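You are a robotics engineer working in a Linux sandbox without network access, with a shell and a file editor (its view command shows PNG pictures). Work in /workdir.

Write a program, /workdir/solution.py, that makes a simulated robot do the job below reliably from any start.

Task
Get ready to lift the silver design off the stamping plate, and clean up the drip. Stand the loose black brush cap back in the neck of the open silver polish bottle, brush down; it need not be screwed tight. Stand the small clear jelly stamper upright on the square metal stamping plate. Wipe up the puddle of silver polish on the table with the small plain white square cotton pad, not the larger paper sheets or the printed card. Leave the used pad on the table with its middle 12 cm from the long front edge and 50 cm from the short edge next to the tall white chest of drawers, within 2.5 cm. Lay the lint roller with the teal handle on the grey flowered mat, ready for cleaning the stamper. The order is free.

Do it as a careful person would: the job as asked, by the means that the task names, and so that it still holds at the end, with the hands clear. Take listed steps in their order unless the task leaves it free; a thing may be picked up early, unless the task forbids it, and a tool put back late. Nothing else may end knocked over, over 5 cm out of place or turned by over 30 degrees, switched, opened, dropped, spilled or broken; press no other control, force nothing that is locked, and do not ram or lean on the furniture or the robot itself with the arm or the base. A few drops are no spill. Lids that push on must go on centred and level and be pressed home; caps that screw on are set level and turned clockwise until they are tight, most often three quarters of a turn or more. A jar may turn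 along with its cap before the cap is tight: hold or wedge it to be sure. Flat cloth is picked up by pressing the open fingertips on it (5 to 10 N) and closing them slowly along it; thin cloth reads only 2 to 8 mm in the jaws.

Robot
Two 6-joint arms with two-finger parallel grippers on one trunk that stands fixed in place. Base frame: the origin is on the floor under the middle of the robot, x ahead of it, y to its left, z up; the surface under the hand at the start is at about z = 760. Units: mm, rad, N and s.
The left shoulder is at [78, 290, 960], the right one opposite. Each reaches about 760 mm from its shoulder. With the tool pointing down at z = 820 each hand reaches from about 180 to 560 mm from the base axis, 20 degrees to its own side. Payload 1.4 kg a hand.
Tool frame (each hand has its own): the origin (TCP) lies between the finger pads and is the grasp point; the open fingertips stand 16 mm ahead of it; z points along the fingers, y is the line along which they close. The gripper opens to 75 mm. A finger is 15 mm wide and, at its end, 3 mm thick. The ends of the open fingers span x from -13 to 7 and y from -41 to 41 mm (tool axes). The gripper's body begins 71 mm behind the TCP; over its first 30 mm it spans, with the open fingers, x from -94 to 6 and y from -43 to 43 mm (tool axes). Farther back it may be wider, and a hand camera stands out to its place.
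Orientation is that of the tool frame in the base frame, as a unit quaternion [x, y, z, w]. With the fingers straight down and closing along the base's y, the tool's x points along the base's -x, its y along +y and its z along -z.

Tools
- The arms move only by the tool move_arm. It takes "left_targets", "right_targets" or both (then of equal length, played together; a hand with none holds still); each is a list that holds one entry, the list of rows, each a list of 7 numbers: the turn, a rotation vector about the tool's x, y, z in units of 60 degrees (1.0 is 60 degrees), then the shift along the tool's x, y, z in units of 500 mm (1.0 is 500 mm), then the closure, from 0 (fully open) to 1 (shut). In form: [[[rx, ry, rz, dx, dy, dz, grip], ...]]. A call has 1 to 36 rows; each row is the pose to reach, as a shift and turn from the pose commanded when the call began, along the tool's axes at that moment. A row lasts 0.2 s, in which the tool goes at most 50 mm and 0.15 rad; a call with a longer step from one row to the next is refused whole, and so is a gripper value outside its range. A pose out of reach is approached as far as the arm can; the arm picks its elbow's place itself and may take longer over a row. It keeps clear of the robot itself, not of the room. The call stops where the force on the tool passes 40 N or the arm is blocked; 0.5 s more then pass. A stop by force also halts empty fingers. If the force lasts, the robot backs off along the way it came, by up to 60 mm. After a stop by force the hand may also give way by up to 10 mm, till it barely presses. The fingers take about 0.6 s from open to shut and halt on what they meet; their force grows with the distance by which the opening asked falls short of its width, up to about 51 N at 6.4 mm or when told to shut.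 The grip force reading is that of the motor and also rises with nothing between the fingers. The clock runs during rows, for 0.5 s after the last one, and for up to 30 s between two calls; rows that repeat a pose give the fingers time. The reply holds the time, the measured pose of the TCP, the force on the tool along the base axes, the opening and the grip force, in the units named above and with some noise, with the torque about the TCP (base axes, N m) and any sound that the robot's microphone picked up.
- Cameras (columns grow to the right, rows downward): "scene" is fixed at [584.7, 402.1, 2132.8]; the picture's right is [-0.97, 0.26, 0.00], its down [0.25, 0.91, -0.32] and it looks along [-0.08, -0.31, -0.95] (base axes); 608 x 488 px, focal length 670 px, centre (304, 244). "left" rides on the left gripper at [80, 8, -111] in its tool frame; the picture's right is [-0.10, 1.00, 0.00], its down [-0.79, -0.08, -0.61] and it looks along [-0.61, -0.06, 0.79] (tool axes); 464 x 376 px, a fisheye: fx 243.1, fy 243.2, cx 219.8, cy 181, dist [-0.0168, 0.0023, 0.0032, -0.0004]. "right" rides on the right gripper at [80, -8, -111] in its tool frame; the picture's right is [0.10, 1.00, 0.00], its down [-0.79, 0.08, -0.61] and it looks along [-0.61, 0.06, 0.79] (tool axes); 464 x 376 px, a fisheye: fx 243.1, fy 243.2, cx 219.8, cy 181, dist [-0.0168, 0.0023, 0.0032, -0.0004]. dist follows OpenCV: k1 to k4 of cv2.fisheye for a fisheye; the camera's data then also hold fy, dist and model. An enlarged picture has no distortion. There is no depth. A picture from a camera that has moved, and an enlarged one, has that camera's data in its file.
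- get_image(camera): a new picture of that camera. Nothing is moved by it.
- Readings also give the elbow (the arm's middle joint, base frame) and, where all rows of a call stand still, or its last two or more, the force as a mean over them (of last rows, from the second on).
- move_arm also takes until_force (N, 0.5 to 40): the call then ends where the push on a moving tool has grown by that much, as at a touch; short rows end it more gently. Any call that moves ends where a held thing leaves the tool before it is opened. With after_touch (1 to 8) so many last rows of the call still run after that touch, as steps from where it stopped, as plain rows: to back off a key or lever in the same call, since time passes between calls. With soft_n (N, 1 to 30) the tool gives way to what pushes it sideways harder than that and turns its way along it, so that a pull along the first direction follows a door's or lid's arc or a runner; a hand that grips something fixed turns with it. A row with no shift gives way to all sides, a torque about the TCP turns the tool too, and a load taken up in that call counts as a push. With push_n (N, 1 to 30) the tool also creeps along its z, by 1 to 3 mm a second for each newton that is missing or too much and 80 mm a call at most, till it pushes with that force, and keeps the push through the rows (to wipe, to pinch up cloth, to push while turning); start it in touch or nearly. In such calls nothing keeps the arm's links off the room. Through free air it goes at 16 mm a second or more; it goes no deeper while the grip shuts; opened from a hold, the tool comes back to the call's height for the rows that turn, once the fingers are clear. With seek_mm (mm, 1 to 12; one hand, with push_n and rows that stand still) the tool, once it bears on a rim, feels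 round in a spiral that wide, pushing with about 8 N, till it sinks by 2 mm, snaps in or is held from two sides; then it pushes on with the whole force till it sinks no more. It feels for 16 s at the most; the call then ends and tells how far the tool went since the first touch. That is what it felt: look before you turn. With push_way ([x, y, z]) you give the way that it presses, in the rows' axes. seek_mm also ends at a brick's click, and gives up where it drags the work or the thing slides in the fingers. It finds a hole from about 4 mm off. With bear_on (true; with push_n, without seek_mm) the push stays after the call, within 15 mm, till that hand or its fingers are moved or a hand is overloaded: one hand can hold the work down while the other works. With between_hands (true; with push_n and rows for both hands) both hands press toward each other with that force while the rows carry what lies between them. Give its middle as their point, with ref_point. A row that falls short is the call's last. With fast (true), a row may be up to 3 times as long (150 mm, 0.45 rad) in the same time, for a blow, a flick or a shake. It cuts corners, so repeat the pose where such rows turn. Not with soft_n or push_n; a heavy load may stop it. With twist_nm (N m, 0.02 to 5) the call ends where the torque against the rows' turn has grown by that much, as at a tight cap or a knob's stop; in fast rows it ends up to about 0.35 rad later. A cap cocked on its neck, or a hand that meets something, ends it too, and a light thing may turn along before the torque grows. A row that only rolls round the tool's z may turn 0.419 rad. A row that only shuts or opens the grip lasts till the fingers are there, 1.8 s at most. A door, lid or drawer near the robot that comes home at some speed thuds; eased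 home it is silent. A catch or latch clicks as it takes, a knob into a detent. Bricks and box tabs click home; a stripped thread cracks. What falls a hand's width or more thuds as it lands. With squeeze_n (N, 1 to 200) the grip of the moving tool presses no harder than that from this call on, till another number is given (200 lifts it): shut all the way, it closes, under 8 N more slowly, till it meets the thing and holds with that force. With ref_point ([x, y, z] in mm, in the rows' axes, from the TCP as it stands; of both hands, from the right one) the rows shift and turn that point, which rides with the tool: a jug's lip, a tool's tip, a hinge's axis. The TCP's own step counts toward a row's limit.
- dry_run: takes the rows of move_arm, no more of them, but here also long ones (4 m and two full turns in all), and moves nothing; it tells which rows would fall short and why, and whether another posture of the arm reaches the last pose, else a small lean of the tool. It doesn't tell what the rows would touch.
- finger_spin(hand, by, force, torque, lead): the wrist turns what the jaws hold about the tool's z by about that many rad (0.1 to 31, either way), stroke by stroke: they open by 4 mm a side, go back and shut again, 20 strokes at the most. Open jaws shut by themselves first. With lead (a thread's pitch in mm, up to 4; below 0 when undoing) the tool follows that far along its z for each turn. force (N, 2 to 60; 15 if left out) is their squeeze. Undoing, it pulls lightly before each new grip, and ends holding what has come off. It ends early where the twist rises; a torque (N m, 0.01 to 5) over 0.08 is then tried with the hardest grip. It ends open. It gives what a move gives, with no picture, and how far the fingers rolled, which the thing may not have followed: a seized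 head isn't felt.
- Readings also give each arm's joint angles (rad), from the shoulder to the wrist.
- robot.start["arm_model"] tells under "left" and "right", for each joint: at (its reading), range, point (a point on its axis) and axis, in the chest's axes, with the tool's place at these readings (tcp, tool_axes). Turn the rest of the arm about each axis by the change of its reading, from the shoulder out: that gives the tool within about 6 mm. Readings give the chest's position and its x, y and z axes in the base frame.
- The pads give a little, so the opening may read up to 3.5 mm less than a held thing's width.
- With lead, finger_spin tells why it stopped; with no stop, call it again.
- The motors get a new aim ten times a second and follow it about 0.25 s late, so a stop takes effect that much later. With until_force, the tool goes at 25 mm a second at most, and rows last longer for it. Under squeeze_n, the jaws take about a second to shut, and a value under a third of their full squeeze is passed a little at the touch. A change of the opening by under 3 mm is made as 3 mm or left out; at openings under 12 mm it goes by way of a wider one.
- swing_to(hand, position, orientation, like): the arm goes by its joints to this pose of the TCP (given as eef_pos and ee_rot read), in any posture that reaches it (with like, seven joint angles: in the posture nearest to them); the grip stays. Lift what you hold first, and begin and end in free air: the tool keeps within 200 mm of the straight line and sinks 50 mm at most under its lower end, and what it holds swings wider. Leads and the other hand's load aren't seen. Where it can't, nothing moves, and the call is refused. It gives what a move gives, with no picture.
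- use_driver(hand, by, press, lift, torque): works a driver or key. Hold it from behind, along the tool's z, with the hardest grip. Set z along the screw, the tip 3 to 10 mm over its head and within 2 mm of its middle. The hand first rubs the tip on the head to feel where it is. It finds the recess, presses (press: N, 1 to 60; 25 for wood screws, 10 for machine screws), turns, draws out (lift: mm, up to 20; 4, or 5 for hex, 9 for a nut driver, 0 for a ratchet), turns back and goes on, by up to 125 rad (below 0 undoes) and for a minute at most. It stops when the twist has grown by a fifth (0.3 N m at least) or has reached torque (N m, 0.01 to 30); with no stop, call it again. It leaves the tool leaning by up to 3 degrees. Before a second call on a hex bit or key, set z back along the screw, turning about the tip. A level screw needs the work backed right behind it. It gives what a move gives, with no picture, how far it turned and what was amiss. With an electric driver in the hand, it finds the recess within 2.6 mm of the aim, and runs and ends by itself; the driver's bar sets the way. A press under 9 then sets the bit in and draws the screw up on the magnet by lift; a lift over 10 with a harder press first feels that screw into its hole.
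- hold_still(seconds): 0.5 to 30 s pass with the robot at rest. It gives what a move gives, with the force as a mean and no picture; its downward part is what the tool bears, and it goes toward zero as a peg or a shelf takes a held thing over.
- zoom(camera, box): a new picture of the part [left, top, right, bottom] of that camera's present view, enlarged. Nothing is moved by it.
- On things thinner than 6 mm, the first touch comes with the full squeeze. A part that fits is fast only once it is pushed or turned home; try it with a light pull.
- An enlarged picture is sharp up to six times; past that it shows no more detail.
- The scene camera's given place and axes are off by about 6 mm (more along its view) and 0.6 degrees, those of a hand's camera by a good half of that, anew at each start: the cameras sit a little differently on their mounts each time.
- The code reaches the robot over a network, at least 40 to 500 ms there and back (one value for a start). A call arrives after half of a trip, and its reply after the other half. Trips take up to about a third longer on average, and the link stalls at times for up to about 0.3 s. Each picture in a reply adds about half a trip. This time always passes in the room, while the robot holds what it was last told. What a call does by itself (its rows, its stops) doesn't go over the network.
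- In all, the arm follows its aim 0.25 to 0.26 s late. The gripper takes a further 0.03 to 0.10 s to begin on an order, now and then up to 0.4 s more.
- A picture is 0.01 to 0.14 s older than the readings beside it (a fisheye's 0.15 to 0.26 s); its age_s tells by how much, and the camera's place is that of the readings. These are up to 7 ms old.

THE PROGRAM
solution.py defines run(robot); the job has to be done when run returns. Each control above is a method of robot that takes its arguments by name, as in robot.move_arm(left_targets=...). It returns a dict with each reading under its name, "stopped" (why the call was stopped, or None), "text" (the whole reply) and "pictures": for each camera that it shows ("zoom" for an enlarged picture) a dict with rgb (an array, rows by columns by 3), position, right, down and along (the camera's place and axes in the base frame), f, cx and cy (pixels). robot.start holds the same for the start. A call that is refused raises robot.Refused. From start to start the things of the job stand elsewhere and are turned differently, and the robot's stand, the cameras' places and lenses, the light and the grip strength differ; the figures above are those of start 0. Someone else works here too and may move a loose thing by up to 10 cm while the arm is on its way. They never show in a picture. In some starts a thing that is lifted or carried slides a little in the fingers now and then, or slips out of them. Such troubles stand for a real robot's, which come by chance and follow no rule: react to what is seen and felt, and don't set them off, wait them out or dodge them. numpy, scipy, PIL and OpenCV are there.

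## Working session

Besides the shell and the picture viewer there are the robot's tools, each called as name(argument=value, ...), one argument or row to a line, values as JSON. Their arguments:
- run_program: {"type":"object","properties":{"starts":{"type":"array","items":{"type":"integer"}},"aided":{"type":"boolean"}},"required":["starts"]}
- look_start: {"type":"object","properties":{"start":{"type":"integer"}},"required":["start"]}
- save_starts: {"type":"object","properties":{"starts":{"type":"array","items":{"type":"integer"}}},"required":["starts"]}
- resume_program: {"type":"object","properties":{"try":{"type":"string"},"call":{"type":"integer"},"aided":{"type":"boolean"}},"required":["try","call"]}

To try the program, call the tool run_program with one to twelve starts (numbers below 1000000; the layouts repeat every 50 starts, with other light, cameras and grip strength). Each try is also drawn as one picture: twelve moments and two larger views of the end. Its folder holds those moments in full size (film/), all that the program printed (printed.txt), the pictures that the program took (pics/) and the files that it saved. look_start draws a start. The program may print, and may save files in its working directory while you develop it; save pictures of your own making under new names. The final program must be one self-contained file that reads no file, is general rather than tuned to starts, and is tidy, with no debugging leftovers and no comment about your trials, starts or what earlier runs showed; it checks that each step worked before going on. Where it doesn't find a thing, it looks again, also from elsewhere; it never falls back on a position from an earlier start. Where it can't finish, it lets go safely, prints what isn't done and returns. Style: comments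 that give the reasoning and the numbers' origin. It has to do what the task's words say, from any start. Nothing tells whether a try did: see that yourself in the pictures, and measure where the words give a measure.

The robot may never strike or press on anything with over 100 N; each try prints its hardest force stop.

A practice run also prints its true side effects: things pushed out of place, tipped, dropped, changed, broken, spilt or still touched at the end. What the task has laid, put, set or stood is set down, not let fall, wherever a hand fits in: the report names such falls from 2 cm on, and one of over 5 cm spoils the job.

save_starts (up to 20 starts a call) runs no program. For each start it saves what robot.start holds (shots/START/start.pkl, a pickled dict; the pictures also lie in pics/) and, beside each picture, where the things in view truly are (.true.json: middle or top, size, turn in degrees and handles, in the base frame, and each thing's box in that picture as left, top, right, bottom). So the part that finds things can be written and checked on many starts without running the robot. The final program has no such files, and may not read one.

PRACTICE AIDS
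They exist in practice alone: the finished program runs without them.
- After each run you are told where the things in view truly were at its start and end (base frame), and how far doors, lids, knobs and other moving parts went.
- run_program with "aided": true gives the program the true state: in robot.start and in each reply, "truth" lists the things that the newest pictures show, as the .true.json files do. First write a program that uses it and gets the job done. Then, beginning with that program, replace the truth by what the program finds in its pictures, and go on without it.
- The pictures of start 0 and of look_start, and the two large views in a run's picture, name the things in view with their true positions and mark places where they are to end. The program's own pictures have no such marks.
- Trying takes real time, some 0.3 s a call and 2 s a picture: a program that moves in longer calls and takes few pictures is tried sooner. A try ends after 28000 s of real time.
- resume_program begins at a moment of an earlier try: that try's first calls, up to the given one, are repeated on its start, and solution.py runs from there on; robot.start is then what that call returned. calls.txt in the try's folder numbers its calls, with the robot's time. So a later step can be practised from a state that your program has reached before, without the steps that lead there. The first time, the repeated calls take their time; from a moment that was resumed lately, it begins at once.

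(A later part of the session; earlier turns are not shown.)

run_program(
  starts=[8,27],
  aided=true,
)

```text
start 8: the program ran to its end; ended at 278 s after 130 calls; force stops 0; side effects: cotton pad is still touched; picture: runs/022_start8/film.png
truly, at the start (base frame, mm): polish brush cap middle [541.0, -15.0, 770.0], turned 32.0 degrees; silver stamping polish middle [482.0, 77.0, 785.0], turned -80.0 degrees; jelly stamper middle [651.0, 59.0, 784.0], turned 85.0 degrees; penguin stamping plate middle [539.0, 12.0, 762.0], turned 126.0 degrees; cotton pad middle [300.0, -150.0, 761.0], its own corners [[269.0, -127.0, 761.0], [277.0, -181.0, 761.0], [331.0, -173.0, 761.0], [323.0, -119.0, 761.0]], 100% lying open; table front strip top [255.0, 0.0, 760.0], turned -90.0 degrees; lint roller middle [268.0, 289.0, 783.0], turned 38.0 degrees; flowered work mat middle [548.0, 0.0, 761.0], turned -90.0 degrees; practice nail on the grey stand middle [433.0, 115.0, 778.0], turned -78.0 degrees; practice nail on the white stand middle [440.0, 170.0, 778.0], turned -95.0 degrees; polish brush cap middle [455.0, -255.0, 798.0], turned -115.0 degrees; sticky roll middle [308.0, 321.0, 783.0], turned to -0.0 degrees (shut 0.0, open 360.0); blue stamping polish middle [455.0, -255.0, 783.0], turned -115.0 degrees; practice nail on the pink stand middle [450.0, 255.0, 777.0], turned -86.0 degrees; practice nail on the black stand middle [500.0, 175.0, 778.0], turned -104.0 degrees; polish brush cap middle [465.0, -315.0, 798.0], turned -101.0 degrees
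truly, at the end (base frame, mm): polish brush cap middle [541.0, -15.0, 770.0], turned 32.0 degrees; silver stamping polish middle [482.0, 77.0, 785.0], turned -80.0 degrees; jelly stamper middle [651.0, 59.0, 784.0], turned 85.0 degrees; penguin stamping plate middle [539.0, 12.0, 762.0], turned 126.0 degrees; cotton pad middle [296.0, -117.0, 805.0], its own corners [[266.0, -120.0, 827.0], [275.0, -122.0, 774.0], [324.0, -108.0, 782.0], [319.0, -111.0, 835.0]], 32% lying open; table front strip top [255.0, 0.0, 760.0], turned -90.0 degrees; lint roller middle [268.0, 289.0, 783.0], turned 38.0 degrees; flowered work mat middle [548.0, 0.0, 761.0], turned -90.0 degrees; polish brush cap middle [455.0, -255.0, 798.0], turned -115.0 degrees; blue stamping polish middle [455.0, -255.0, 783.0], turned -115.0 degrees; polish brush cap middle [465.0, -315.0, 798.0], turned -101.0 degrees; white stamping polish middle [465.0, -315.0, 783.0], turned -101.0 degrees; polish brush cap middle [525.0, -260.0, 798.0], turned -87.0 degrees; black stamping polish middle [525.0, -260.0, 783.0], turned -87.0 degrees; scraper card middle [549.0, -89.0, 762.0], turned -93.0 degrees; polish brush cap middle [470.0, -380.0, 798.0], turned -59.0 degrees
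truly, parts that move: sticky roll turns from 0 (shut) to 360 (open) degrees: -0 at the start, -0 to -0 on the way, -0 at the end; jelly stamper head slides from 0 (shut) to 4 (open) mm: -0 at the start, -0 to -0 on the way, -0 at the end
loc False [0. 0. 0.]
on None [297.8  -3.3 779.7] 3.4 [-0.4, -0.8, 7.1] 75.7
spread None [297.5  -0.3 779.6] 31.4 [-2.0, -2.2, 9.8] 85.9
spread None [297.5  -0.3 779.5] 31.4 [-1.4, -2.6, 9.6] 101.5
pinch None [297.5  -0.1 779.5] 3.6 [-1.0, -1.7, 9.2] 117.1
dab None [296.9 -30.3 779.2] 3.5 [-1.5, -1.4, 9.4] 151.0
dab None [296.9  22.  780.1] 3.5 [-1.6, -2.4, 10.0] 167.3
dab None [298.5  -4.  779.7] 3.5 [-1.9, -3.4, 9.9] 183.4
dab None [297.3 -30.6 779.1] 3.5 [-1.6, -2.6, 10.5] 217.2
dab None [296.8  21.3 780.5] 3.5 [-3.5, -2.8, 9.1] 233.6
dab None [297.   -5.7 779.8] 3.5 [-2.0, -1.4, 8.9] 249.5

start 27: the program ran to its end; ended at 287 s after 110 calls; force stops 0; side effects: none; picture: runs/022_start27/film.png
truly, at the start (base frame, mm): polish brush cap middle [591.0, -15.0, 770.0], turned 32.0 degrees; silver stamping polish middle [503.0, -7.0, 785.0], turned 52.0 degrees; jelly stamper middle [707.0, 96.0, 784.0], turned -23.0 degrees; penguin stamping plate middle [589.0, 12.0, 762.0], turned 126.0 degrees; cotton pad middle [350.0, -150.0, 761.0], its own corners [[319.0, -127.0, 761.0], [327.0, -181.0, 761.0], [381.0, -173.0, 761.0], [373.0, -119.0, 761.0]], 100% lying open; table front strip top [305.0, 0.0, 760.0], turned -90.0 degrees; lint roller middle [403.0, 368.0, 783.0], turned 113.0 degrees; flowered work mat middle [598.0, 0.0, 761.0], turned -90.0 degrees; practice nail on the grey stand middle [483.0, 115.0, 778.0], turned -78.0 degrees; practice nail on the white stand middle [490.0,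 170.0, 778.0], turned -95.0 degrees; polish brush cap middle [505.0, -255.0, 798.0], turned -115.0 degrees; blue stamping polish middle [505.0, -255.0, 783.0], turned -115.0 degrees; practice nail on the pink stand middle [500.0, 255.0, 777.0], turned -86.0 degrees; polish brush cap middle [515.0, -315.0, 798.0], turned -101.0 degrees; practice nail on the black stand middle [550.0, 175.0, 778.0], turned -104.0 degrees; polish brush cap middle [575.0, -260.0, 798.0], turned -87.0 degrees
truly, at the end (base frame, mm): polish brush cap middle [591.0, -15.0, 770.0], turned 32.0 degrees; silver stamping polish middle [503.0, -7.0, 785.0], turned 52.0 degrees; jelly stamper middle [707.0, 96.0, 784.0], turned -23.0 degrees; penguin stamping plate middle [589.0, 12.0, 762.0], turned 126.0 degrees; cotton pad middle [349.0, -147.0, 772.0], its own corners [[323.0, -132.0, 761.0], [324.0, -162.0, 761.0], [378.0, -159.0, 767.0], [374.0, -137.0, 761.0]], 62% lying open; table front strip top [305.0, 0.0, 760.0], turned -90.0 degrees; lint roller middle [403.0, 368.0, 783.0], turned 113.0 degrees; flowered work mat middle [598.0, 0.0, 761.0], turned -90.0 degrees; polish brush cap middle [505.0, -255.0, 798.0], turned -115.0 degrees; blue stamping polish middle [505.0, -255.0, 783.0], turned -115.0 degrees; polish brush cap middle [515.0, -315.0, 798.0], turned -101.0 degrees; white stamping polish middle [515.0, -315.0, 783.0], turned -101.0 degrees; polish brush cap middle [575.0, -260.0, 798.0], turned -87.0 degrees; black stamping polish middle [575.0, -260.0, 783.0], turned -87.0 degrees; scraper card middle [599.0, -89.0, 762.0], turned -93.0 degrees; polish brush cap middle [520.0, -380.0, 798.0], turned -59.0 degrees
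truly, parts that move: sticky roll turns from 0 (shut) to 360 (open) degrees: -0 at the start, -0 to -0 on the way, -0 at the end; jelly stamper head slides from 0 (shut) to 4 (open) mm: -0 at the start, -0 to -0 on the way, -0 at the end
loc True [ 6.8 -0.8 -0.4]
pinched None [363.9 -61.6 777.9] 3.3 [-2.6, -1.7, 9.0] 149.1
on None [357.2  46.7 778.4] 3.3 [-1.5, -1.5, 7.2] 161.2
on None [357.   47.  777.6] 3.3 [-3.5, -3.8, 11.8] 169.4
on None [356.1  46.4 778.2] 3.3 [-0.4, -2.3, 7.4] 200.4
on None [355.9  46.5 777.8] 3.3 [-1.8, -1.6, 10.8] 208.6
on None [355.2  45.3 778.1] 3.3 [-0.9, -1.8, 7.9] 239.1
on None [354.9  47.1 778.2] 3.3 [4.6, 1.2, 9.7] 257.1
```

```bash
cd /workdir && sh both.sh 022_start8 022_start27
```

```text
17
```

View /workdir/v/a.png

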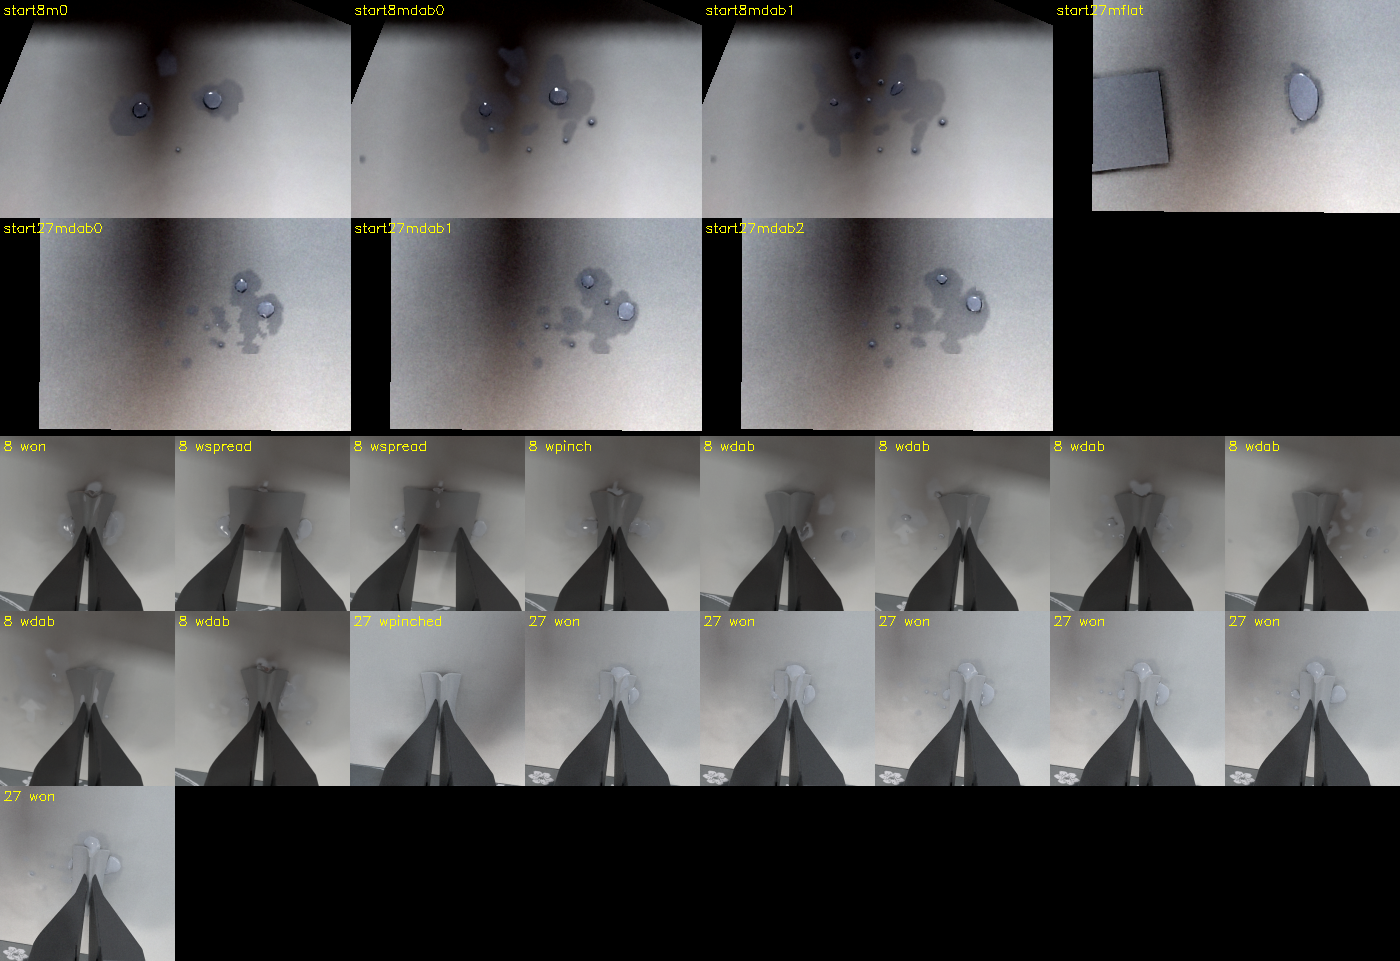

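```bash
cd /workdir && cat > exp2.py <<'EOF'
from exp1 import *
def run(robot):
    robot=dev.Rec(robot)
    arms,sc,mat,T,m,W=setup(robot)
    a=arms['right'];calib(a,mat)
    pad=W(m+[-248,-150,0]);pud=W(m+[-245,0,0]);A=m[0]<570
    op=20;tip=np.array([0,0,15.5]) if A else np.array([6.5,0,15.5]);lean=0. if A else .4
    R=leaning(1.2,lean)
    def P(p,h): return at_height(p,762+h)-R@tip
    def st(tag,r=None):
        p,B=a.pose();print(tag,r and r[:60],p+B@tip-pud,a.width(),a.reply['right_contact_force'],a.reply['time']);dev.keep('w'+tag,a.enlarged(np.array([at_height(p+B@tip,760)]),100))
    def land(p):
        a.swing([a.solve(P(p,100),R)[0],a.solve(P(p,25),R)[0]],opening=op);print('loc',a.locate() is not None);a.shift(P(p,8),R);a.shift(P(p,4),R);a.play([a.aim]*8,push_n=3)
    def drag(to,step=10,f=3):
        p,B=a.aim;h,C=a.pose();d=(pud+[*to,0]-h-C@tip)*[1,1,0];n=int(np.linalg.norm(d)//step)+1
        return a.play([(p+d*i/n,B) for i in range(1,n+1)],push_n=f)
    def lift():
        p,B=a.aim;a.play([(p+[0,0,z],B) for z in (15,30,45,60)]);a.swing([a.inverse(*a.aim)[0]])
    def measure(tag):
        here=a.pose()[0];lift();a.swing([a.solve(at_height(here,900),R)[0],a.park])
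        for v in sc.cover(corners(pud+[-25,-110,0],(70,170)),.5): dev.keep('m'+tag,v)
        p=W(dev.things(robot.last)['cotton pad']['centre']);print(tag,p-pud);return p
    land(pad)
    for to in ([-65,-70],[-65,60],[-65,68],[5,68],[10,62],[10,62]): drag(to)
    st('start');land(measure('0'));st('landed')
    for k in range(1,7):
        st('go',drag([10-k*10.5,62-k*52],(1 if k==1 else 5) if A else 2))
    land(measure('1'));st('go',drag([-58,-275],.3));measure('2')
EOF
sed -i 's/\[-245,0,0\],(65,105),.6/[-270,-110,0],(75,200),.6/; s/tile(ims,4)/tile(ims,2)/' t9.py
```

```text
(no output)
```

run_program(
  starts=[8,27],
  aided=true,
)

```text
start 8: the program ran to its end; ended at 163 s after 96 calls; force stops 0; side effects: none; picture: runs/023_start8/film.png
truly, at the start (base frame, mm): polish brush cap middle [541.0, -15.0, 770.0], turned 32.0 degrees; silver stamping polish middle [482.0, 77.0, 785.0], turned -80.0 degrees; jelly stamper middle [651.0, 59.0, 784.0], turned 85.0 degrees; penguin stamping plate middle [539.0, 12.0, 762.0], turned 126.0 degrees; cotton pad middle [300.0, -150.0, 761.0], its own corners [[269.0, -127.0, 761.0], [277.0, -181.0, 761.0], [331.0, -173.0, 761.0], [323.0, -119.0, 761.0]], 100% lying open; table front strip top [255.0, 0.0, 760.0], turned -90.0 degrees; lint roller middle [268.0, 289.0, 783.0], turned 38.0 degrees; flowered work mat middle [548.0, 0.0, 761.0], turned -90.0 degrees; practice nail on the grey stand middle [433.0, 115.0, 778.0], turned -78.0 degrees; practice nail on the white stand middle [440.0, 170.0, 778.0], turned -95.0 degrees; polish brush cap middle [455.0, -255.0, 798.0], turned -115.0 degrees; sticky roll middle [308.0, 321.0, 783.0], turned to -0.0 degrees (shut 0.0,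 open 360.0); blue stamping polish middle [455.0, -255.0, 783.0], turned -115.0 degrees; practice nail on the pink stand middle [450.0, 255.0, 777.0], turned -86.0 degrees; practice nail on the black stand middle [500.0, 175.0, 778.0], turned -104.0 degrees; polish brush cap middle [465.0, -315.0, 798.0], turned -101.0 degrees
truly, at the end (base frame, mm): polish brush cap middle [541.0, -15.0, 770.0], turned 32.0 degrees; silver stamping polish middle [482.0, 77.0, 785.0], turned -80.0 degrees; jelly stamper middle [651.0, 59.0, 784.0], turned 85.0 degrees; penguin stamping plate middle [539.0, 12.0, 762.0], turned 126.0 degrees; cotton pad middle [247.0, -271.0, 761.0], its own corners [[218.0, -246.0, 761.0], [223.0, -300.0, 761.0], [276.0, -295.0, 761.0], [272.0, -242.0, 761.0]], 100% lying open; table front strip top [255.0, 0.0, 760.0], turned -90.0 degrees; lint roller middle [268.0, 289.0, 783.0], turned 38.0 degrees; flowered work mat middle [548.0, 0.0, 761.0], turned -90.0 degrees; sticky roll middle [308.0, 321.0, 783.0], turned to -0.0 degrees (shut 0.0, open 360.0); polish brush cap middle [470.0, -380.0, 798.0], turned -59.0 degrees; polish brush cap middle [465.0, -315.0, 798.0], turned -101.0 degrees; gel polish bottle middle [470.0, -380.0, 783.0], turned -59.0 degrees; clean-up brush middle [465.0, 423.0, 764.0], turned 3.0 degrees; white stamping polish middle [465.0, -315.0, 783.0], turned -101.0 degrees; polish brush cap middle [455.0, -255.0, 798.0], turned -115.0 degrees; dotting tool middle [462.0, 381.0, 764.0], turned -4.0 degrees
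truly, parts that move: sticky roll turns from 0 (shut) to 360 (open) degrees: -0 at the start, -0 to -0 on the way, -0 at the end; jelly stamper head slides from 0 (shut) to 4 (open) mm: -0 at the start, -0 to -0 on the way, -0 at the end
loc True
start None [12.1 65.4  4.7] 19.7 [3.3, 8.8, 6.2] 65.4
0 [13.8 61.1  0. ]
loc True
landed None [14.4 64.3  3.4] 19.9 [2.0, 2.9, 5.2] 90.2
go None [-2.   8.6  3.1] 19.9 [0.8, 6.3, 7.3] 102.8
go None [ -9.8 -40.3   3.2] 19.9 [2.5, 5.4, 8.0] 105.7
go None [-17.4 -89.1   3.1] 19.9 [2.3, 6.6, 6.0] 108.5
go None [ -30.4 -148.4    2.8] 19.9 [1.5, 6.3, 6.3] 111.6
go None [ -42.5 -200.6    2.5] 19.9 [2.7, 6.7, 7.2] 114.5
go None [ -53.4 -252.2    2. ] 19.9 [2.4, 5.9, 7.9] 117.3
1 [ -56.  -256.2    0. ]
loc True
go None [ -54.1 -270.4    2.9] 19.7 [0.4, 5.3, 7.9] 152.6
2 [ -55.  -271.2    0. ]

start 27: the program ran to its end; ended at 195 s after 85 calls; force stops 0; side effects: none; picture: runs/023_start27/film.png
truly, at the start (base frame, mm): polish brush cap middle [591.0, -15.0, 770.0], turned 32.0 degrees; silver stamping polish middle [503.0, -7.0, 785.0], turned 52.0 degrees; jelly stamper middle [707.0, 96.0, 784.0], turned -23.0 degrees; penguin stamping plate middle [589.0, 12.0, 762.0], turned 126.0 degrees; cotton pad middle [350.0, -150.0, 761.0], its own corners [[319.0, -127.0, 761.0], [327.0, -181.0, 761.0], [381.0, -173.0, 761.0], [373.0, -119.0, 761.0]], 100% lying open; table front strip top [305.0, 0.0, 760.0], turned -90.0 degrees; lint roller middle [403.0, 368.0, 783.0], turned 113.0 degrees; flowered work mat middle [598.0, 0.0, 761.0], turned -90.0 degrees; practice nail on the grey stand middle [483.0, 115.0, 778.0], turned -78.0 degrees; practice nail on the white stand middle [490.0, 170.0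, 778.0], turned -95.0 degrees; polish brush cap middle [505.0, -255.0, 798.0], turned -115.0 degrees; blue stamping polish middle [505.0, -255.0, 783.0], turned -115.0 degrees; practice nail on the pink stand middle [500.0, 255.0, 777.0], turned -86.0 degrees; polish brush cap middle [515.0, -315.0, 798.0], turned -101.0 degrees; practice nail on the black stand middle [550.0, 175.0, 778.0], turned -104.0 degrees; polish brush cap middle [575.0, -260.0, 798.0], turned -87.0 degrees
truly, at the end (base frame, mm): polish brush cap middle [591.0, -15.0, 770.0], turned 32.0 degrees; silver stamping polish middle [503.0, -7.0, 785.0], turned 52.0 degrees; jelly stamper middle [707.0, 96.0, 784.0], turned -23.0 degrees; penguin stamping plate middle [589.0, 12.0, 762.0], turned 126.0 degrees; cotton pad middle [292.0, -270.0, 761.0], its own corners [[257.0, -263.0, 761.0], [284.0, -307.0, 761.0], [330.0, -277.0, 761.0], [299.0, -234.0, 761.0]], 100% lying open; table front strip top [305.0, 0.0, 760.0], turned -90.0 degrees; lint roller middle [403.0, 368.0, 783.0], turned 113.0 degrees; flowered work mat middle [598.0, 0.0, 761.0], turned -90.0 degrees; sticky roll middle [383.0, 416.0, 783.0], turned to -0.0 degrees (shut 0.0, open 360.0); polish brush cap middle [520.0, -380.0, 798.0], turned -59.0 degrees
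truly, parts that move: sticky roll turns from 0 (shut) to 360 (open) degrees: -0 at the start, -0 to -0 on the way, -0 at the end; jelly stamper head slides from 0 (shut) to 4 (open) mm: -0 at the start, -0 to -0 on the way, -0 at the end
loc True
start None [12.8 66.8  2.9] 20.0 [2.0, 4.0, 5.3] 69.3
0 [ 5.1 52.   0. ]
loc True
landed None [ 8.9 56.7  3.2] 20.0 [-4.0, -4.7, 5.3] 95.5
go None [12.5 55.   2.4] 20.0 [-0.4, 4.2, 6.7] 101.2
go None [ -5.7 -33.3   1.4] 20.0 [-0.3, 4.6, 9.2] 112.9
go None [-15.2 -85.    1.7] 20.0 [1.4, 6.1, 9.2] 120.3
go None [ -28.  -144.9    1.8] 20.0 [1.5, 5.9, 9.9] 127.8
go None [ -44.4 -203.     2.6] 20.0 [2.6, 6.0, 9.5] 134.4
go None [ -61.6 -255.1    3. ] 20.0 [3.8, 6.2, 10.8] 140.2
1 [ -80.5 -262.9    0. ]
loc False
go None [ -61.2 -272.7    4.2] 19.6 [-5.2, 2.7, 7.0] 183.8
2 [ -61.5 -269.9    0. ]
```

```bash
cd /workdir && sed -i "s/if v.tag\[0\]=='m' and v.tag!='mat'/if v.tag[0]=='m' and v.tag not in('mat','m0')/" t9.py && sh both.sh 023_start8 023_start27
```

```text
18
```

View /workdir/v/a.png

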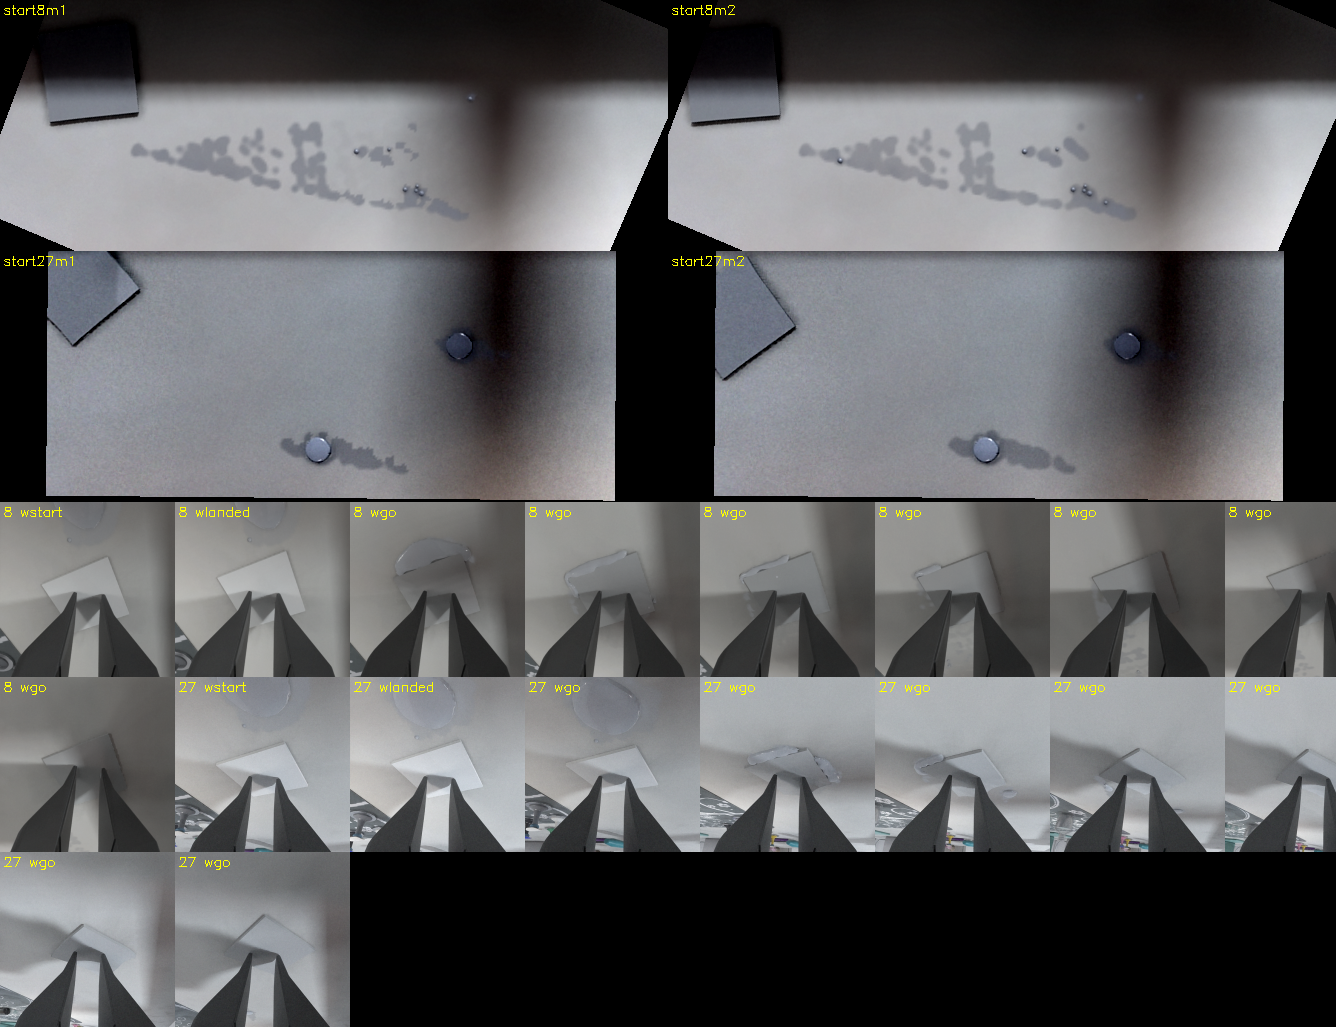

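```bash
cd /workdir && cat > exp3.py <<'EOF'
from exp1 import *
def run(robot):
    robot=dev.Rec(robot)
    a=Arm(robot,'right');a.park=a.inverse(np.array([130,-490,1010.]),leaning(-1.22,0.))[0];a.closure=1-30/75
    sc=SceneCamera(robot);mat=Mat(sc);a.mat=mat
    dev.keep('mat',mat.views[0],centre=mat.centre)
    pud=mat.centre+[-245,0,0];R=leaning(.1,0.);tip=np.array([0,0,15.5])
    def P(p,h): return at_height(p,762+h)-R@tip
    def st(tag,r=None):
        p,B=a.pose();print(tag,r and r[:60],p+B@tip-pud,a.width(),a.reply['right_contact_force'],a.reply['time']);dev.keep('w'+tag,a.enlarged(np.array([at_height(p+B@tip,760)]),100))
    def land(p):
        a.swing([a.solve(P(p,100),R)[0],a.solve(P(p,25),R)[0]]);a.shift(P(p,8),R);a.shift(P(p,4),R);a.play([a.aim]*8,push_n=3)
    def drag(to,step=10,f=3):
        p,B=a.aim;h,C=a.pose();d=(pud+[*to,0]-h-C@tip)*[1,1,0];n=int(np.linalg.norm(d)//step)+1
        return a.play([(p+d*i/n,B) for i in range(1,n+1)],push_n=f)
    def lift():
        p,B=a.aim;a.play([(p+[0,0,z],B) for z in (15,30,45,60)]);a.swing([a.inverse(*a.aim)[0]])
    def measure(tag):
        here=a.pose()[0];lift();a.swing([a.solve(at_height(here,900),R)[0],a.park])
        for v in sc.cover(corners(pud+[-25,-110,0],(70,170)),.5): dev.keep('m'+tag,v)
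        p=np.array(dev.things(robot.last)['cotton pad']['centre'])-[548,0,761]+mat.centre;print(tag,p-pud);return p
    a.swing([a.solve(P(pud+[30,-100,0],100),R)[0]]);print(a.locate() is not None)
    land(pud+[-55,-271,0]);drag([0,-265]);drag([0,-260]);st('a')
    for y in (-200,-150,-100,-50): st('go',drag([2,y],1.5))
    drag([2,-120]);land(measure('1'));drag([2,-50]);st('go',drag([2,10],1.5));drag([2,-100]);measure('2')
EOF
sed -i 's/exp2/exp3/' solution.py; tail -1 runs/023_start8/calls.txt
```

```text
96 162.4 s zoom
```

resume_program(
  try="023_start8",
  call=96,
  aided=true,
)

```text
start 8: the program crashed; ended at 162 s after 0 calls; force stops 0; side effects: none; picture: runs/024_start8/film.png
truly, at the start (base frame, mm): polish brush cap middle [541.0, -15.0, 770.0], turned 32.0 degrees; silver stamping polish middle [482.0, 77.0, 785.0], turned -80.0 degrees; jelly stamper middle [651.0, 59.0, 784.0], turned 85.0 degrees; penguin stamping plate middle [539.0, 12.0, 762.0], turned 126.0 degrees; cotton pad middle [300.0, -150.0, 761.0], its own corners [[269.0, -127.0, 761.0], [277.0, -181.0, 761.0], [331.0, -173.0, 761.0], [323.0, -119.0, 761.0]], 100% lying open; table front strip top [255.0, 0.0, 760.0], turned -90.0 degrees; lint roller middle [268.0, 289.0, 783.0], turned 38.0 degrees; flowered work mat middle [548.0, 0.0, 761.0], turned -90.0 degrees; practice nail on the grey stand middle [433.0, 115.0, 778.0], turned -78.0 degrees; practice nail on the white stand middle [440.0, 170.0, 778.0], turned -95.0 degrees; polish brush cap middle [455.0, -255.0, 798.0], turned -115.0 degrees; sticky roll middle [308.0, 321.0, 783.0], turned to -0.0 degrees (shut 0.0, open 360.0); blue stamping polish middle [455.0, -255.0, 783.0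], turned -115.0 degrees; practice nail on the pink stand middle [450.0, 255.0, 777.0], turned -86.0 degrees; practice nail on the black stand middle [500.0, 175.0, 778.0], turned -104.0 degrees; polish brush cap middle [465.0, -315.0, 798.0], turned -101.0 degrees
truly, at the end (base frame, mm): polish brush cap middle [541.0, -15.0, 770.0], turned 32.0 degrees; silver stamping polish middle [482.0, 77.0, 785.0], turned -80.0 degrees; jelly stamper middle [651.0, 59.0, 784.0], turned 85.0 degrees; penguin stamping plate middle [539.0, 12.0, 762.0], turned 126.0 degrees; cotton pad middle [247.0, -271.0, 761.0], its own corners [[218.0, -246.0, 761.0], [223.0, -300.0, 761.0], [276.0, -295.0, 761.0], [272.0, -242.0, 761.0]], 100% lying open; table front strip top [255.0, 0.0, 760.0], turned -90.0 degrees; lint roller middle [268.0, 289.0, 783.0], turned 38.0 degrees; flowered work mat middle [548.0, 0.0, 761.0], turned -90.0 degrees; sticky roll middle [308.0, 321.0, 783.0], turned to -0.0 degrees (shut 0.0, open 360.0); polish brush cap middle [470.0, -380.0, 798.0], turned -59.0 degrees; polish brush cap middle [465.0, -315.0, 798.0], turned -101.0 degrees; gel polish bottle middle [470.0, -380.0, 783.0], turned -59.0 degrees; clean-up brush middle [465.0, 423.0, 764.0], turned 3.0 degrees; white stamping polish middle [465.0, -315.0, 783.0], turned -101.0 degrees; polish brush cap middle [455.0, -255.0, 798.0], turned -115.0 degrees; dotting tool middle [462.0, 381.0, 764.0], turned -4.0 degrees
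truly, parts that move: sticky roll turns from 0 (shut) to 360 (open) degrees: -0 at the start, -0 to -0 on the way, -0 at the end; jelly stamper head slides from 0 (shut) to 4 (open) mm: -0 at the start, -0 to -0 on the way, -0 at the end
Traceback (most recent call last):
  File "/workdir/exp3.py", line 4, in run
    a=Arm(robot,'right');a.park=a.inverse(np.array([130,-490,1010.]),leaning(-1.22,0.))[0];a.closure=1-30/75
  File "/tmp/built_3662.py", line 416, in __init__
    self.lens = View(robot.start["pictures"][side])
                     ~~~~~~~~~~~~~~~~~~~~~~~^^^^^^
KeyError: 'right'
```

```bash
cd /workdir && python - <<'EOF'
s=open('dev.py').read()
s=s.replace("""        s.r=robot;s.start=robot.start;""","""        if 'scene' not in robot.start.get('pictures',{}) or 'left' not in robot.start['pictures']:
            st=dict(robot.hold_still(seconds=.5));st['pictures']={c:robot.get_image(camera=c)['pictures'][c] for c in ('scene','left','right')};robot.start=st
        s.r=robot;s.start=robot.start;""")
open('dev.py','w').write(s)
EOF
```

```text
(no output)
```

resume_program(
  try="023_start8",
  call=96,
  aided=true,
)

```text
start 8: the program ran to its end; ended at 262 s after 57 calls; force stops 0; side effects: none; picture: runs/025_start8/film.png
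truly, at the start (base frame, mm): polish brush cap middle [541.0, -15.0, 770.0], turned 32.0 degrees; silver stamping polish middle [482.0, 77.0, 785.0], turned -80.0 degrees; jelly stamper middle [651.0, 59.0, 784.0], turned 85.0 degrees; penguin stamping plate middle [539.0, 12.0, 762.0], turned 126.0 degrees; cotton pad middle [300.0, -150.0, 761.0], its own corners [[269.0, -127.0, 761.0], [277.0, -181.0, 761.0], [331.0, -173.0, 761.0], [323.0, -119.0, 761.0]], 100% lying open; table front strip top [255.0, 0.0, 760.0], turned -90.0 degrees; lint roller middle [268.0, 289.0, 783.0], turned 38.0 degrees; flowered work mat middle [548.0, 0.0, 761.0], turned -90.0 degrees; practice nail on the grey stand middle [433.0, 115.0, 778.0], turned -78.0 degrees; practice nail on the white stand middle [440.0, 170.0, 778.0], turned -95.0 degrees; polish brush cap middle [455.0, -255.0, 798.0], turned -115.0 degrees; sticky roll middle [308.0, 321.0, 783.0], turned to -0.0 degrees (shut 0.0, open 360.0); blue stamping polish middle [455.0, -255.0, 783.0], turned -115.0 degrees; practice nail on the pink stand middle [450.0, 255.0, 777.0], turned -86.0 degrees; practice nail on the black stand middle [500.0, 175.0, 778.0], turned -104.0 degrees; polish brush cap middle [465.0, -315.0, 798.0], turned -101.0 degrees
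truly, at the end (base frame, mm): polish brush cap middle [541.0, -15.0, 770.0], turned 32.0 degrees; silver stamping polish middle [482.0, 77.0, 785.0], turned -80.0 degrees; jelly stamper middle [651.0, 59.0, 784.0], turned 85.0 degrees; penguin stamping plate middle [539.0, 12.0, 762.0], turned 126.0 degrees; cotton pad middle [316.0, -53.0, 761.0], its own corners [[289.0, -25.0, 761.0], [289.0, -80.0, 761.0], [343.0, -81.0, 761.0], [344.0, -26.0, 761.0]], 100% lying open; table front strip top [255.0, 0.0, 760.0], turned -90.0 degrees; lint roller middle [268.0, 289.0, 783.0], turned 38.0 degrees; flowered work mat middle [548.0, 0.0, 761.0], turned -90.0 degrees; sticky roll middle [308.0, 321.0, 783.0], turned to -0.0 degrees (shut 0.0, open 360.0); polish brush cap middle [470.0, -380.0, 798.0], turned -59.0 degrees; polish brush cap middle [465.0, -315.0, 798.0], turned -101.0 degrees; gel polish bottle middle [470.0, -380.0, 783.0], turned -59.0 degrees; clean-up brush middle [465.0, 423.0, 764.0], turned 3.0 degrees; white stamping polish middle [465.0, -315.0, 783.0], turned -101.0 degrees; polish brush cap middle [455.0, -255.0, 798.0], turned -115.0 degrees; dotting tool middle [462.0, 381.0, 764.0], turned -4.0 degrees
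truly, parts that move: sticky roll turns from 0 (shut) to 360 (open) degrees: -0 at the start, -0 to -0 on the way, -0 at the end
True
a None [   3.5 -261.1    0.7] 30.0 [-4.6, -2.8, 4.3] 183.7
go None [   9.2 -198.9    0.4] 29.7 [-1.2, -3.9, 7.0] 193.1
go None [   0.4 -151.6    0.7] 29.7 [-1.8, -3.6, 6.1] 200.4
go None [  -0.6 -101.1    0.8] 29.7 [-1.7, -5.1, 6.5] 208.1
go None [  2.1 -50.4   1.2] 29.7 [-2.9, -6.1, 4.3] 215.7
1 [  8. -87.   0.]
go None [1.8 9.4 2.2] 29.5 [-3.3, -6.1, 6.1] 249.4
2 [ 13. -53.   0.]
```

```bash
cd /workdir && sh both.sh 025_start8
```

```text
6
```

View /workdir/v/a.png

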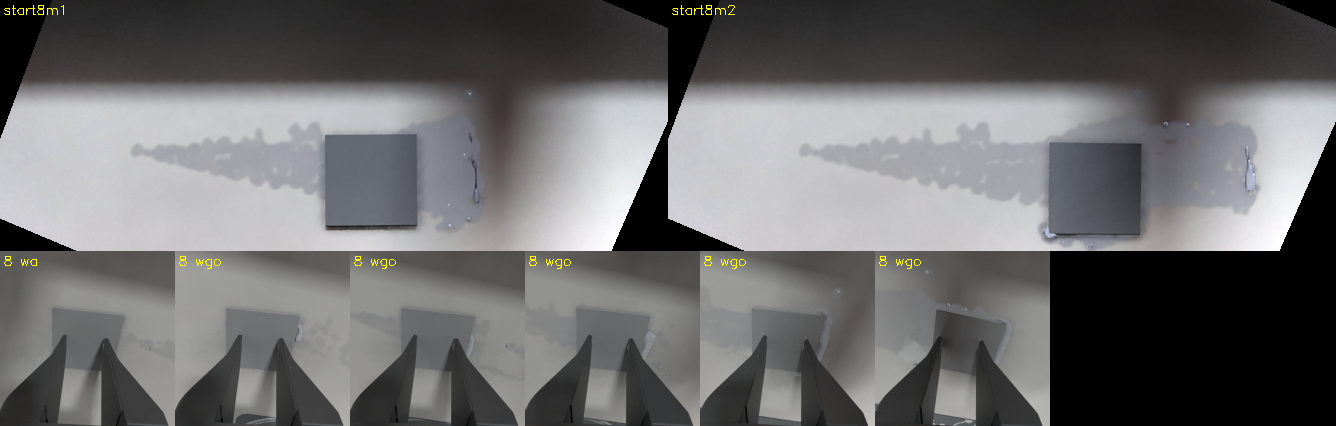

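```bash
cd /workdir && cat > t10.py <<'EOF'
from tools import *
import dev,sys,glob;M=dev.load()
ims=[]
for run in ('019_start8','016_start1'):
    V=dev.views(run,M);c=V[0].extra['centre'];print([v.tag for v in V if v.tag in('mat','front')],V[0].C-c)
    pts=M.grid(c+[-40,20,0],(190,350),.5)
    im=M.mosaic([v for v in V if v.tag=='mat'],pts);im2=M.mosaic([v for v in V if v.tag=='front'],pts);im3=M.mosaic([v for v in V if v.tag=='scene'],pts)
    im=np.where(im>0,im,np.where(im2>0,im2,im3));ims.append(bright(im,.8)[60:])
save('v/a.png',tile(ims,1))
EOF
python t10.py
```

```text
['mat', 'mat', 'mat', 'mat', 'mat', 'mat', 'mat', 'mat', 'mat', 'front', 'front', 'front', 'front'] [  11.56122578 -109.64817459 1057.42507725]
['mat', 'mat', 'mat', 'mat', 'mat', 'mat', 'mat', 'mat', 'mat', 'front', 'front', 'front', 'front'] [ -26.92996088  177.97301184 1090.30315477]
```

View /workdir/v/a.png

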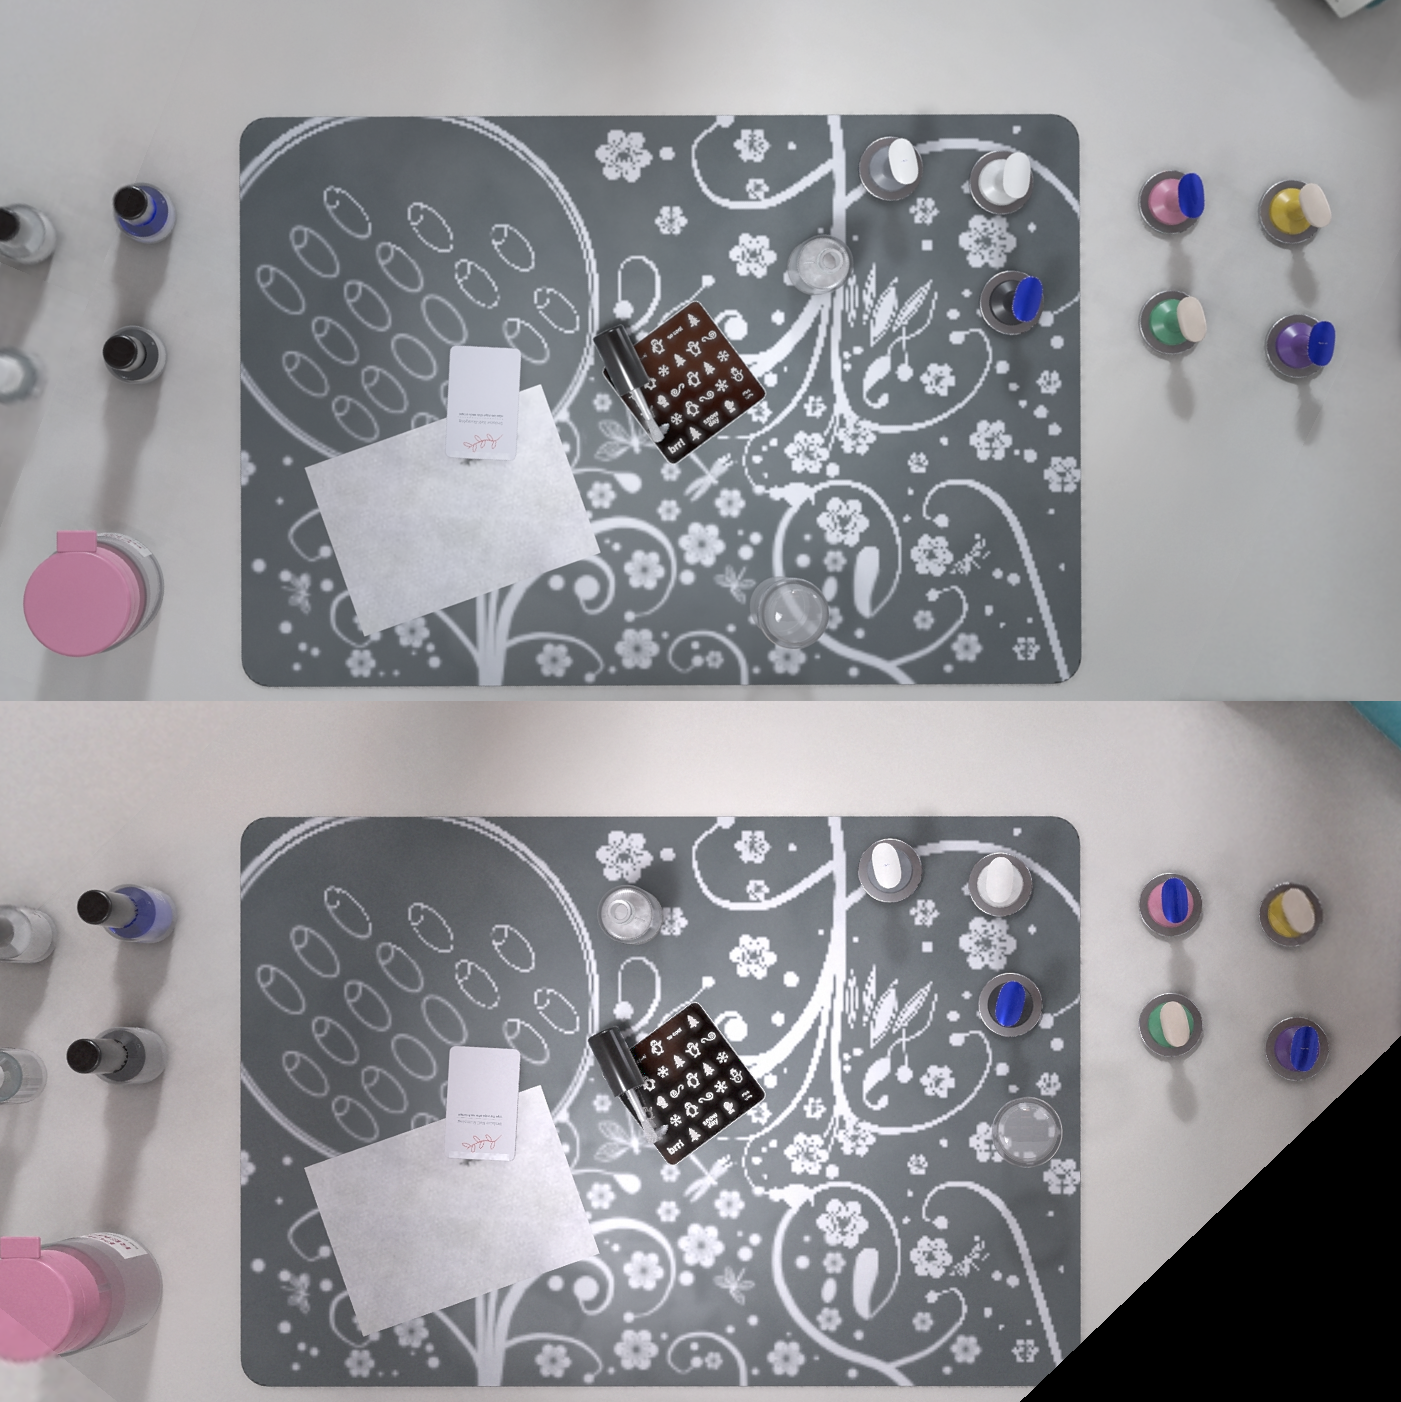

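```bash
cd /workdir && python - <<'EOF'
s=open('src/a_core.py').read()
s=s.replace('''class SceneCamera:''','''def top_view(views, centre, half, step):
    """Views from one place as one picture, as if their camera had looked straight down."""
    points = grid(centre, half, step)
    eye = views[0].C
    cy, cx, f = (eye - points[0, 0]) / step + [0.5, 0.5, 0]
    view = View(dict(rgb=mosaic(views, points).astype(np.uint8), position=eye, right=[0, 1, 0], down=[1, 0, 0],
                     along=-UP, f=f, cx=cx, cy=cy))
    view.points, view.step = points, step
    return view


class SceneCamera:''')
open('src/a_core.py','w').write(s)
EOF
cat > t11.py <<'EOF'
from tools import *
import dev,sys,glob,time;M=dev.load();globals().update({k:v for k,v in M.__dict__.items() if not k.startswith('__')})
np.set_printoptions(precision=2,suppress=True,linewidth=170)
acc={}
for run in ('019_start8','016_start1','016_start4','019_start27'):
    V=dev.views(run,M);c=V[0].extra['centre']
    top=top_view([v for v in V if v.tag=='mat'],c,(190,280),.4);E=Edges(top,1.2)
    for name,d in (('grey',(-115,115)),('white',(-108,170)),('black',(-48,175))):
        x,s=search(lambda x:E.score([arc(np.c_[x,0*x[:,0]+762],UP,15.8,top.C)]),c[:2]+d,[3,3],[.4,.4],1)
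        rs=np.arange(8,19,.25);p=np.array([E.score([arc(at_height(x,762),UP,r,top.C)]) for r in rs]);acc.setdefault(name,[]).append(p);print(run,name,x-c[:2]-d,s)
for k,v in acc.items(): print(k,{float(r):round(float(a),2) for r,a in zip(rs,np.mean(v,0)) if a>.3})
EOF
python t11.py
```

```text
019_start8 grey [-0.2 -0.2] 0.62772655
019_start8 white [-0.4  0. ] 0.5494663
019_start8 black [-0.4  0. ] 0.616833
016_start1 grey [-0.2 -0.2] 0.80079615
016_start1 white [ 0.  -0.2] 0.8511934
016_start1 black [ 0.  -0.4] 0.7023324
016_start4 grey [-0.2  0.2] 0.5815775
016_start4 white [-0.4  0.2] 0.63661516
016_start4 black [-0.2  0.4] 0.6570277
019_start27 grey [0.6 0. ] 0.8204781
019_start27 white [0.8 0.2] 0.78440964
019_start27 black [0.  0.6] 0.71335125
grey {10.5: 0.36, 10.75: 0.38, 11.0: 0.36, 11.25: 0.35, 11.5: 0.36, 11.75: 0.34, 15.25: 0.34, 15.5: 0.53, 15.75: 0.69, 16.0: 0.68, 16.25: 0.56, 16.5: 0.42, 16.75: 0.31}
white {10.75: 0.43, 11.0: 0.58, 11.25: 0.66, 11.5: 0.66, 11.75: 0.56, 12.0: 0.42, 15.5: 0.5, 15.75: 0.69, 16.0: 0.7, 16.25: 0.54, 16.5: 0.33}
black {10.75: 0.37, 11.0: 0.55, 11.25: 0.61, 11.5: 0.56, 11.75: 0.44, 12.0: 0.31, 15.5: 0.5, 15.75: 0.66, 16.0: 0.65, 16.25: 0.55, 16.5: 0.47, 16.75: 0.38}
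```

```bash
cd /workdir && cat > t10.py <<'EOF'
from tools import *
import dev,sys,glob;M=dev.load()
ims=[]
for run in ('019_start8','016_start1','016_start4','019_start27'):
    V=dev.views(run,M);c=V[0].extra['centre']
    top=M.top_view([v for v in V if v.tag=='front'],c+[-270,50,-1],(190,500),1.45);ims.append(bright(top.rgb,.8))
save('v/a.png',tile(ims,2))
EOF
python t10.py
```

```text
(no output)
```

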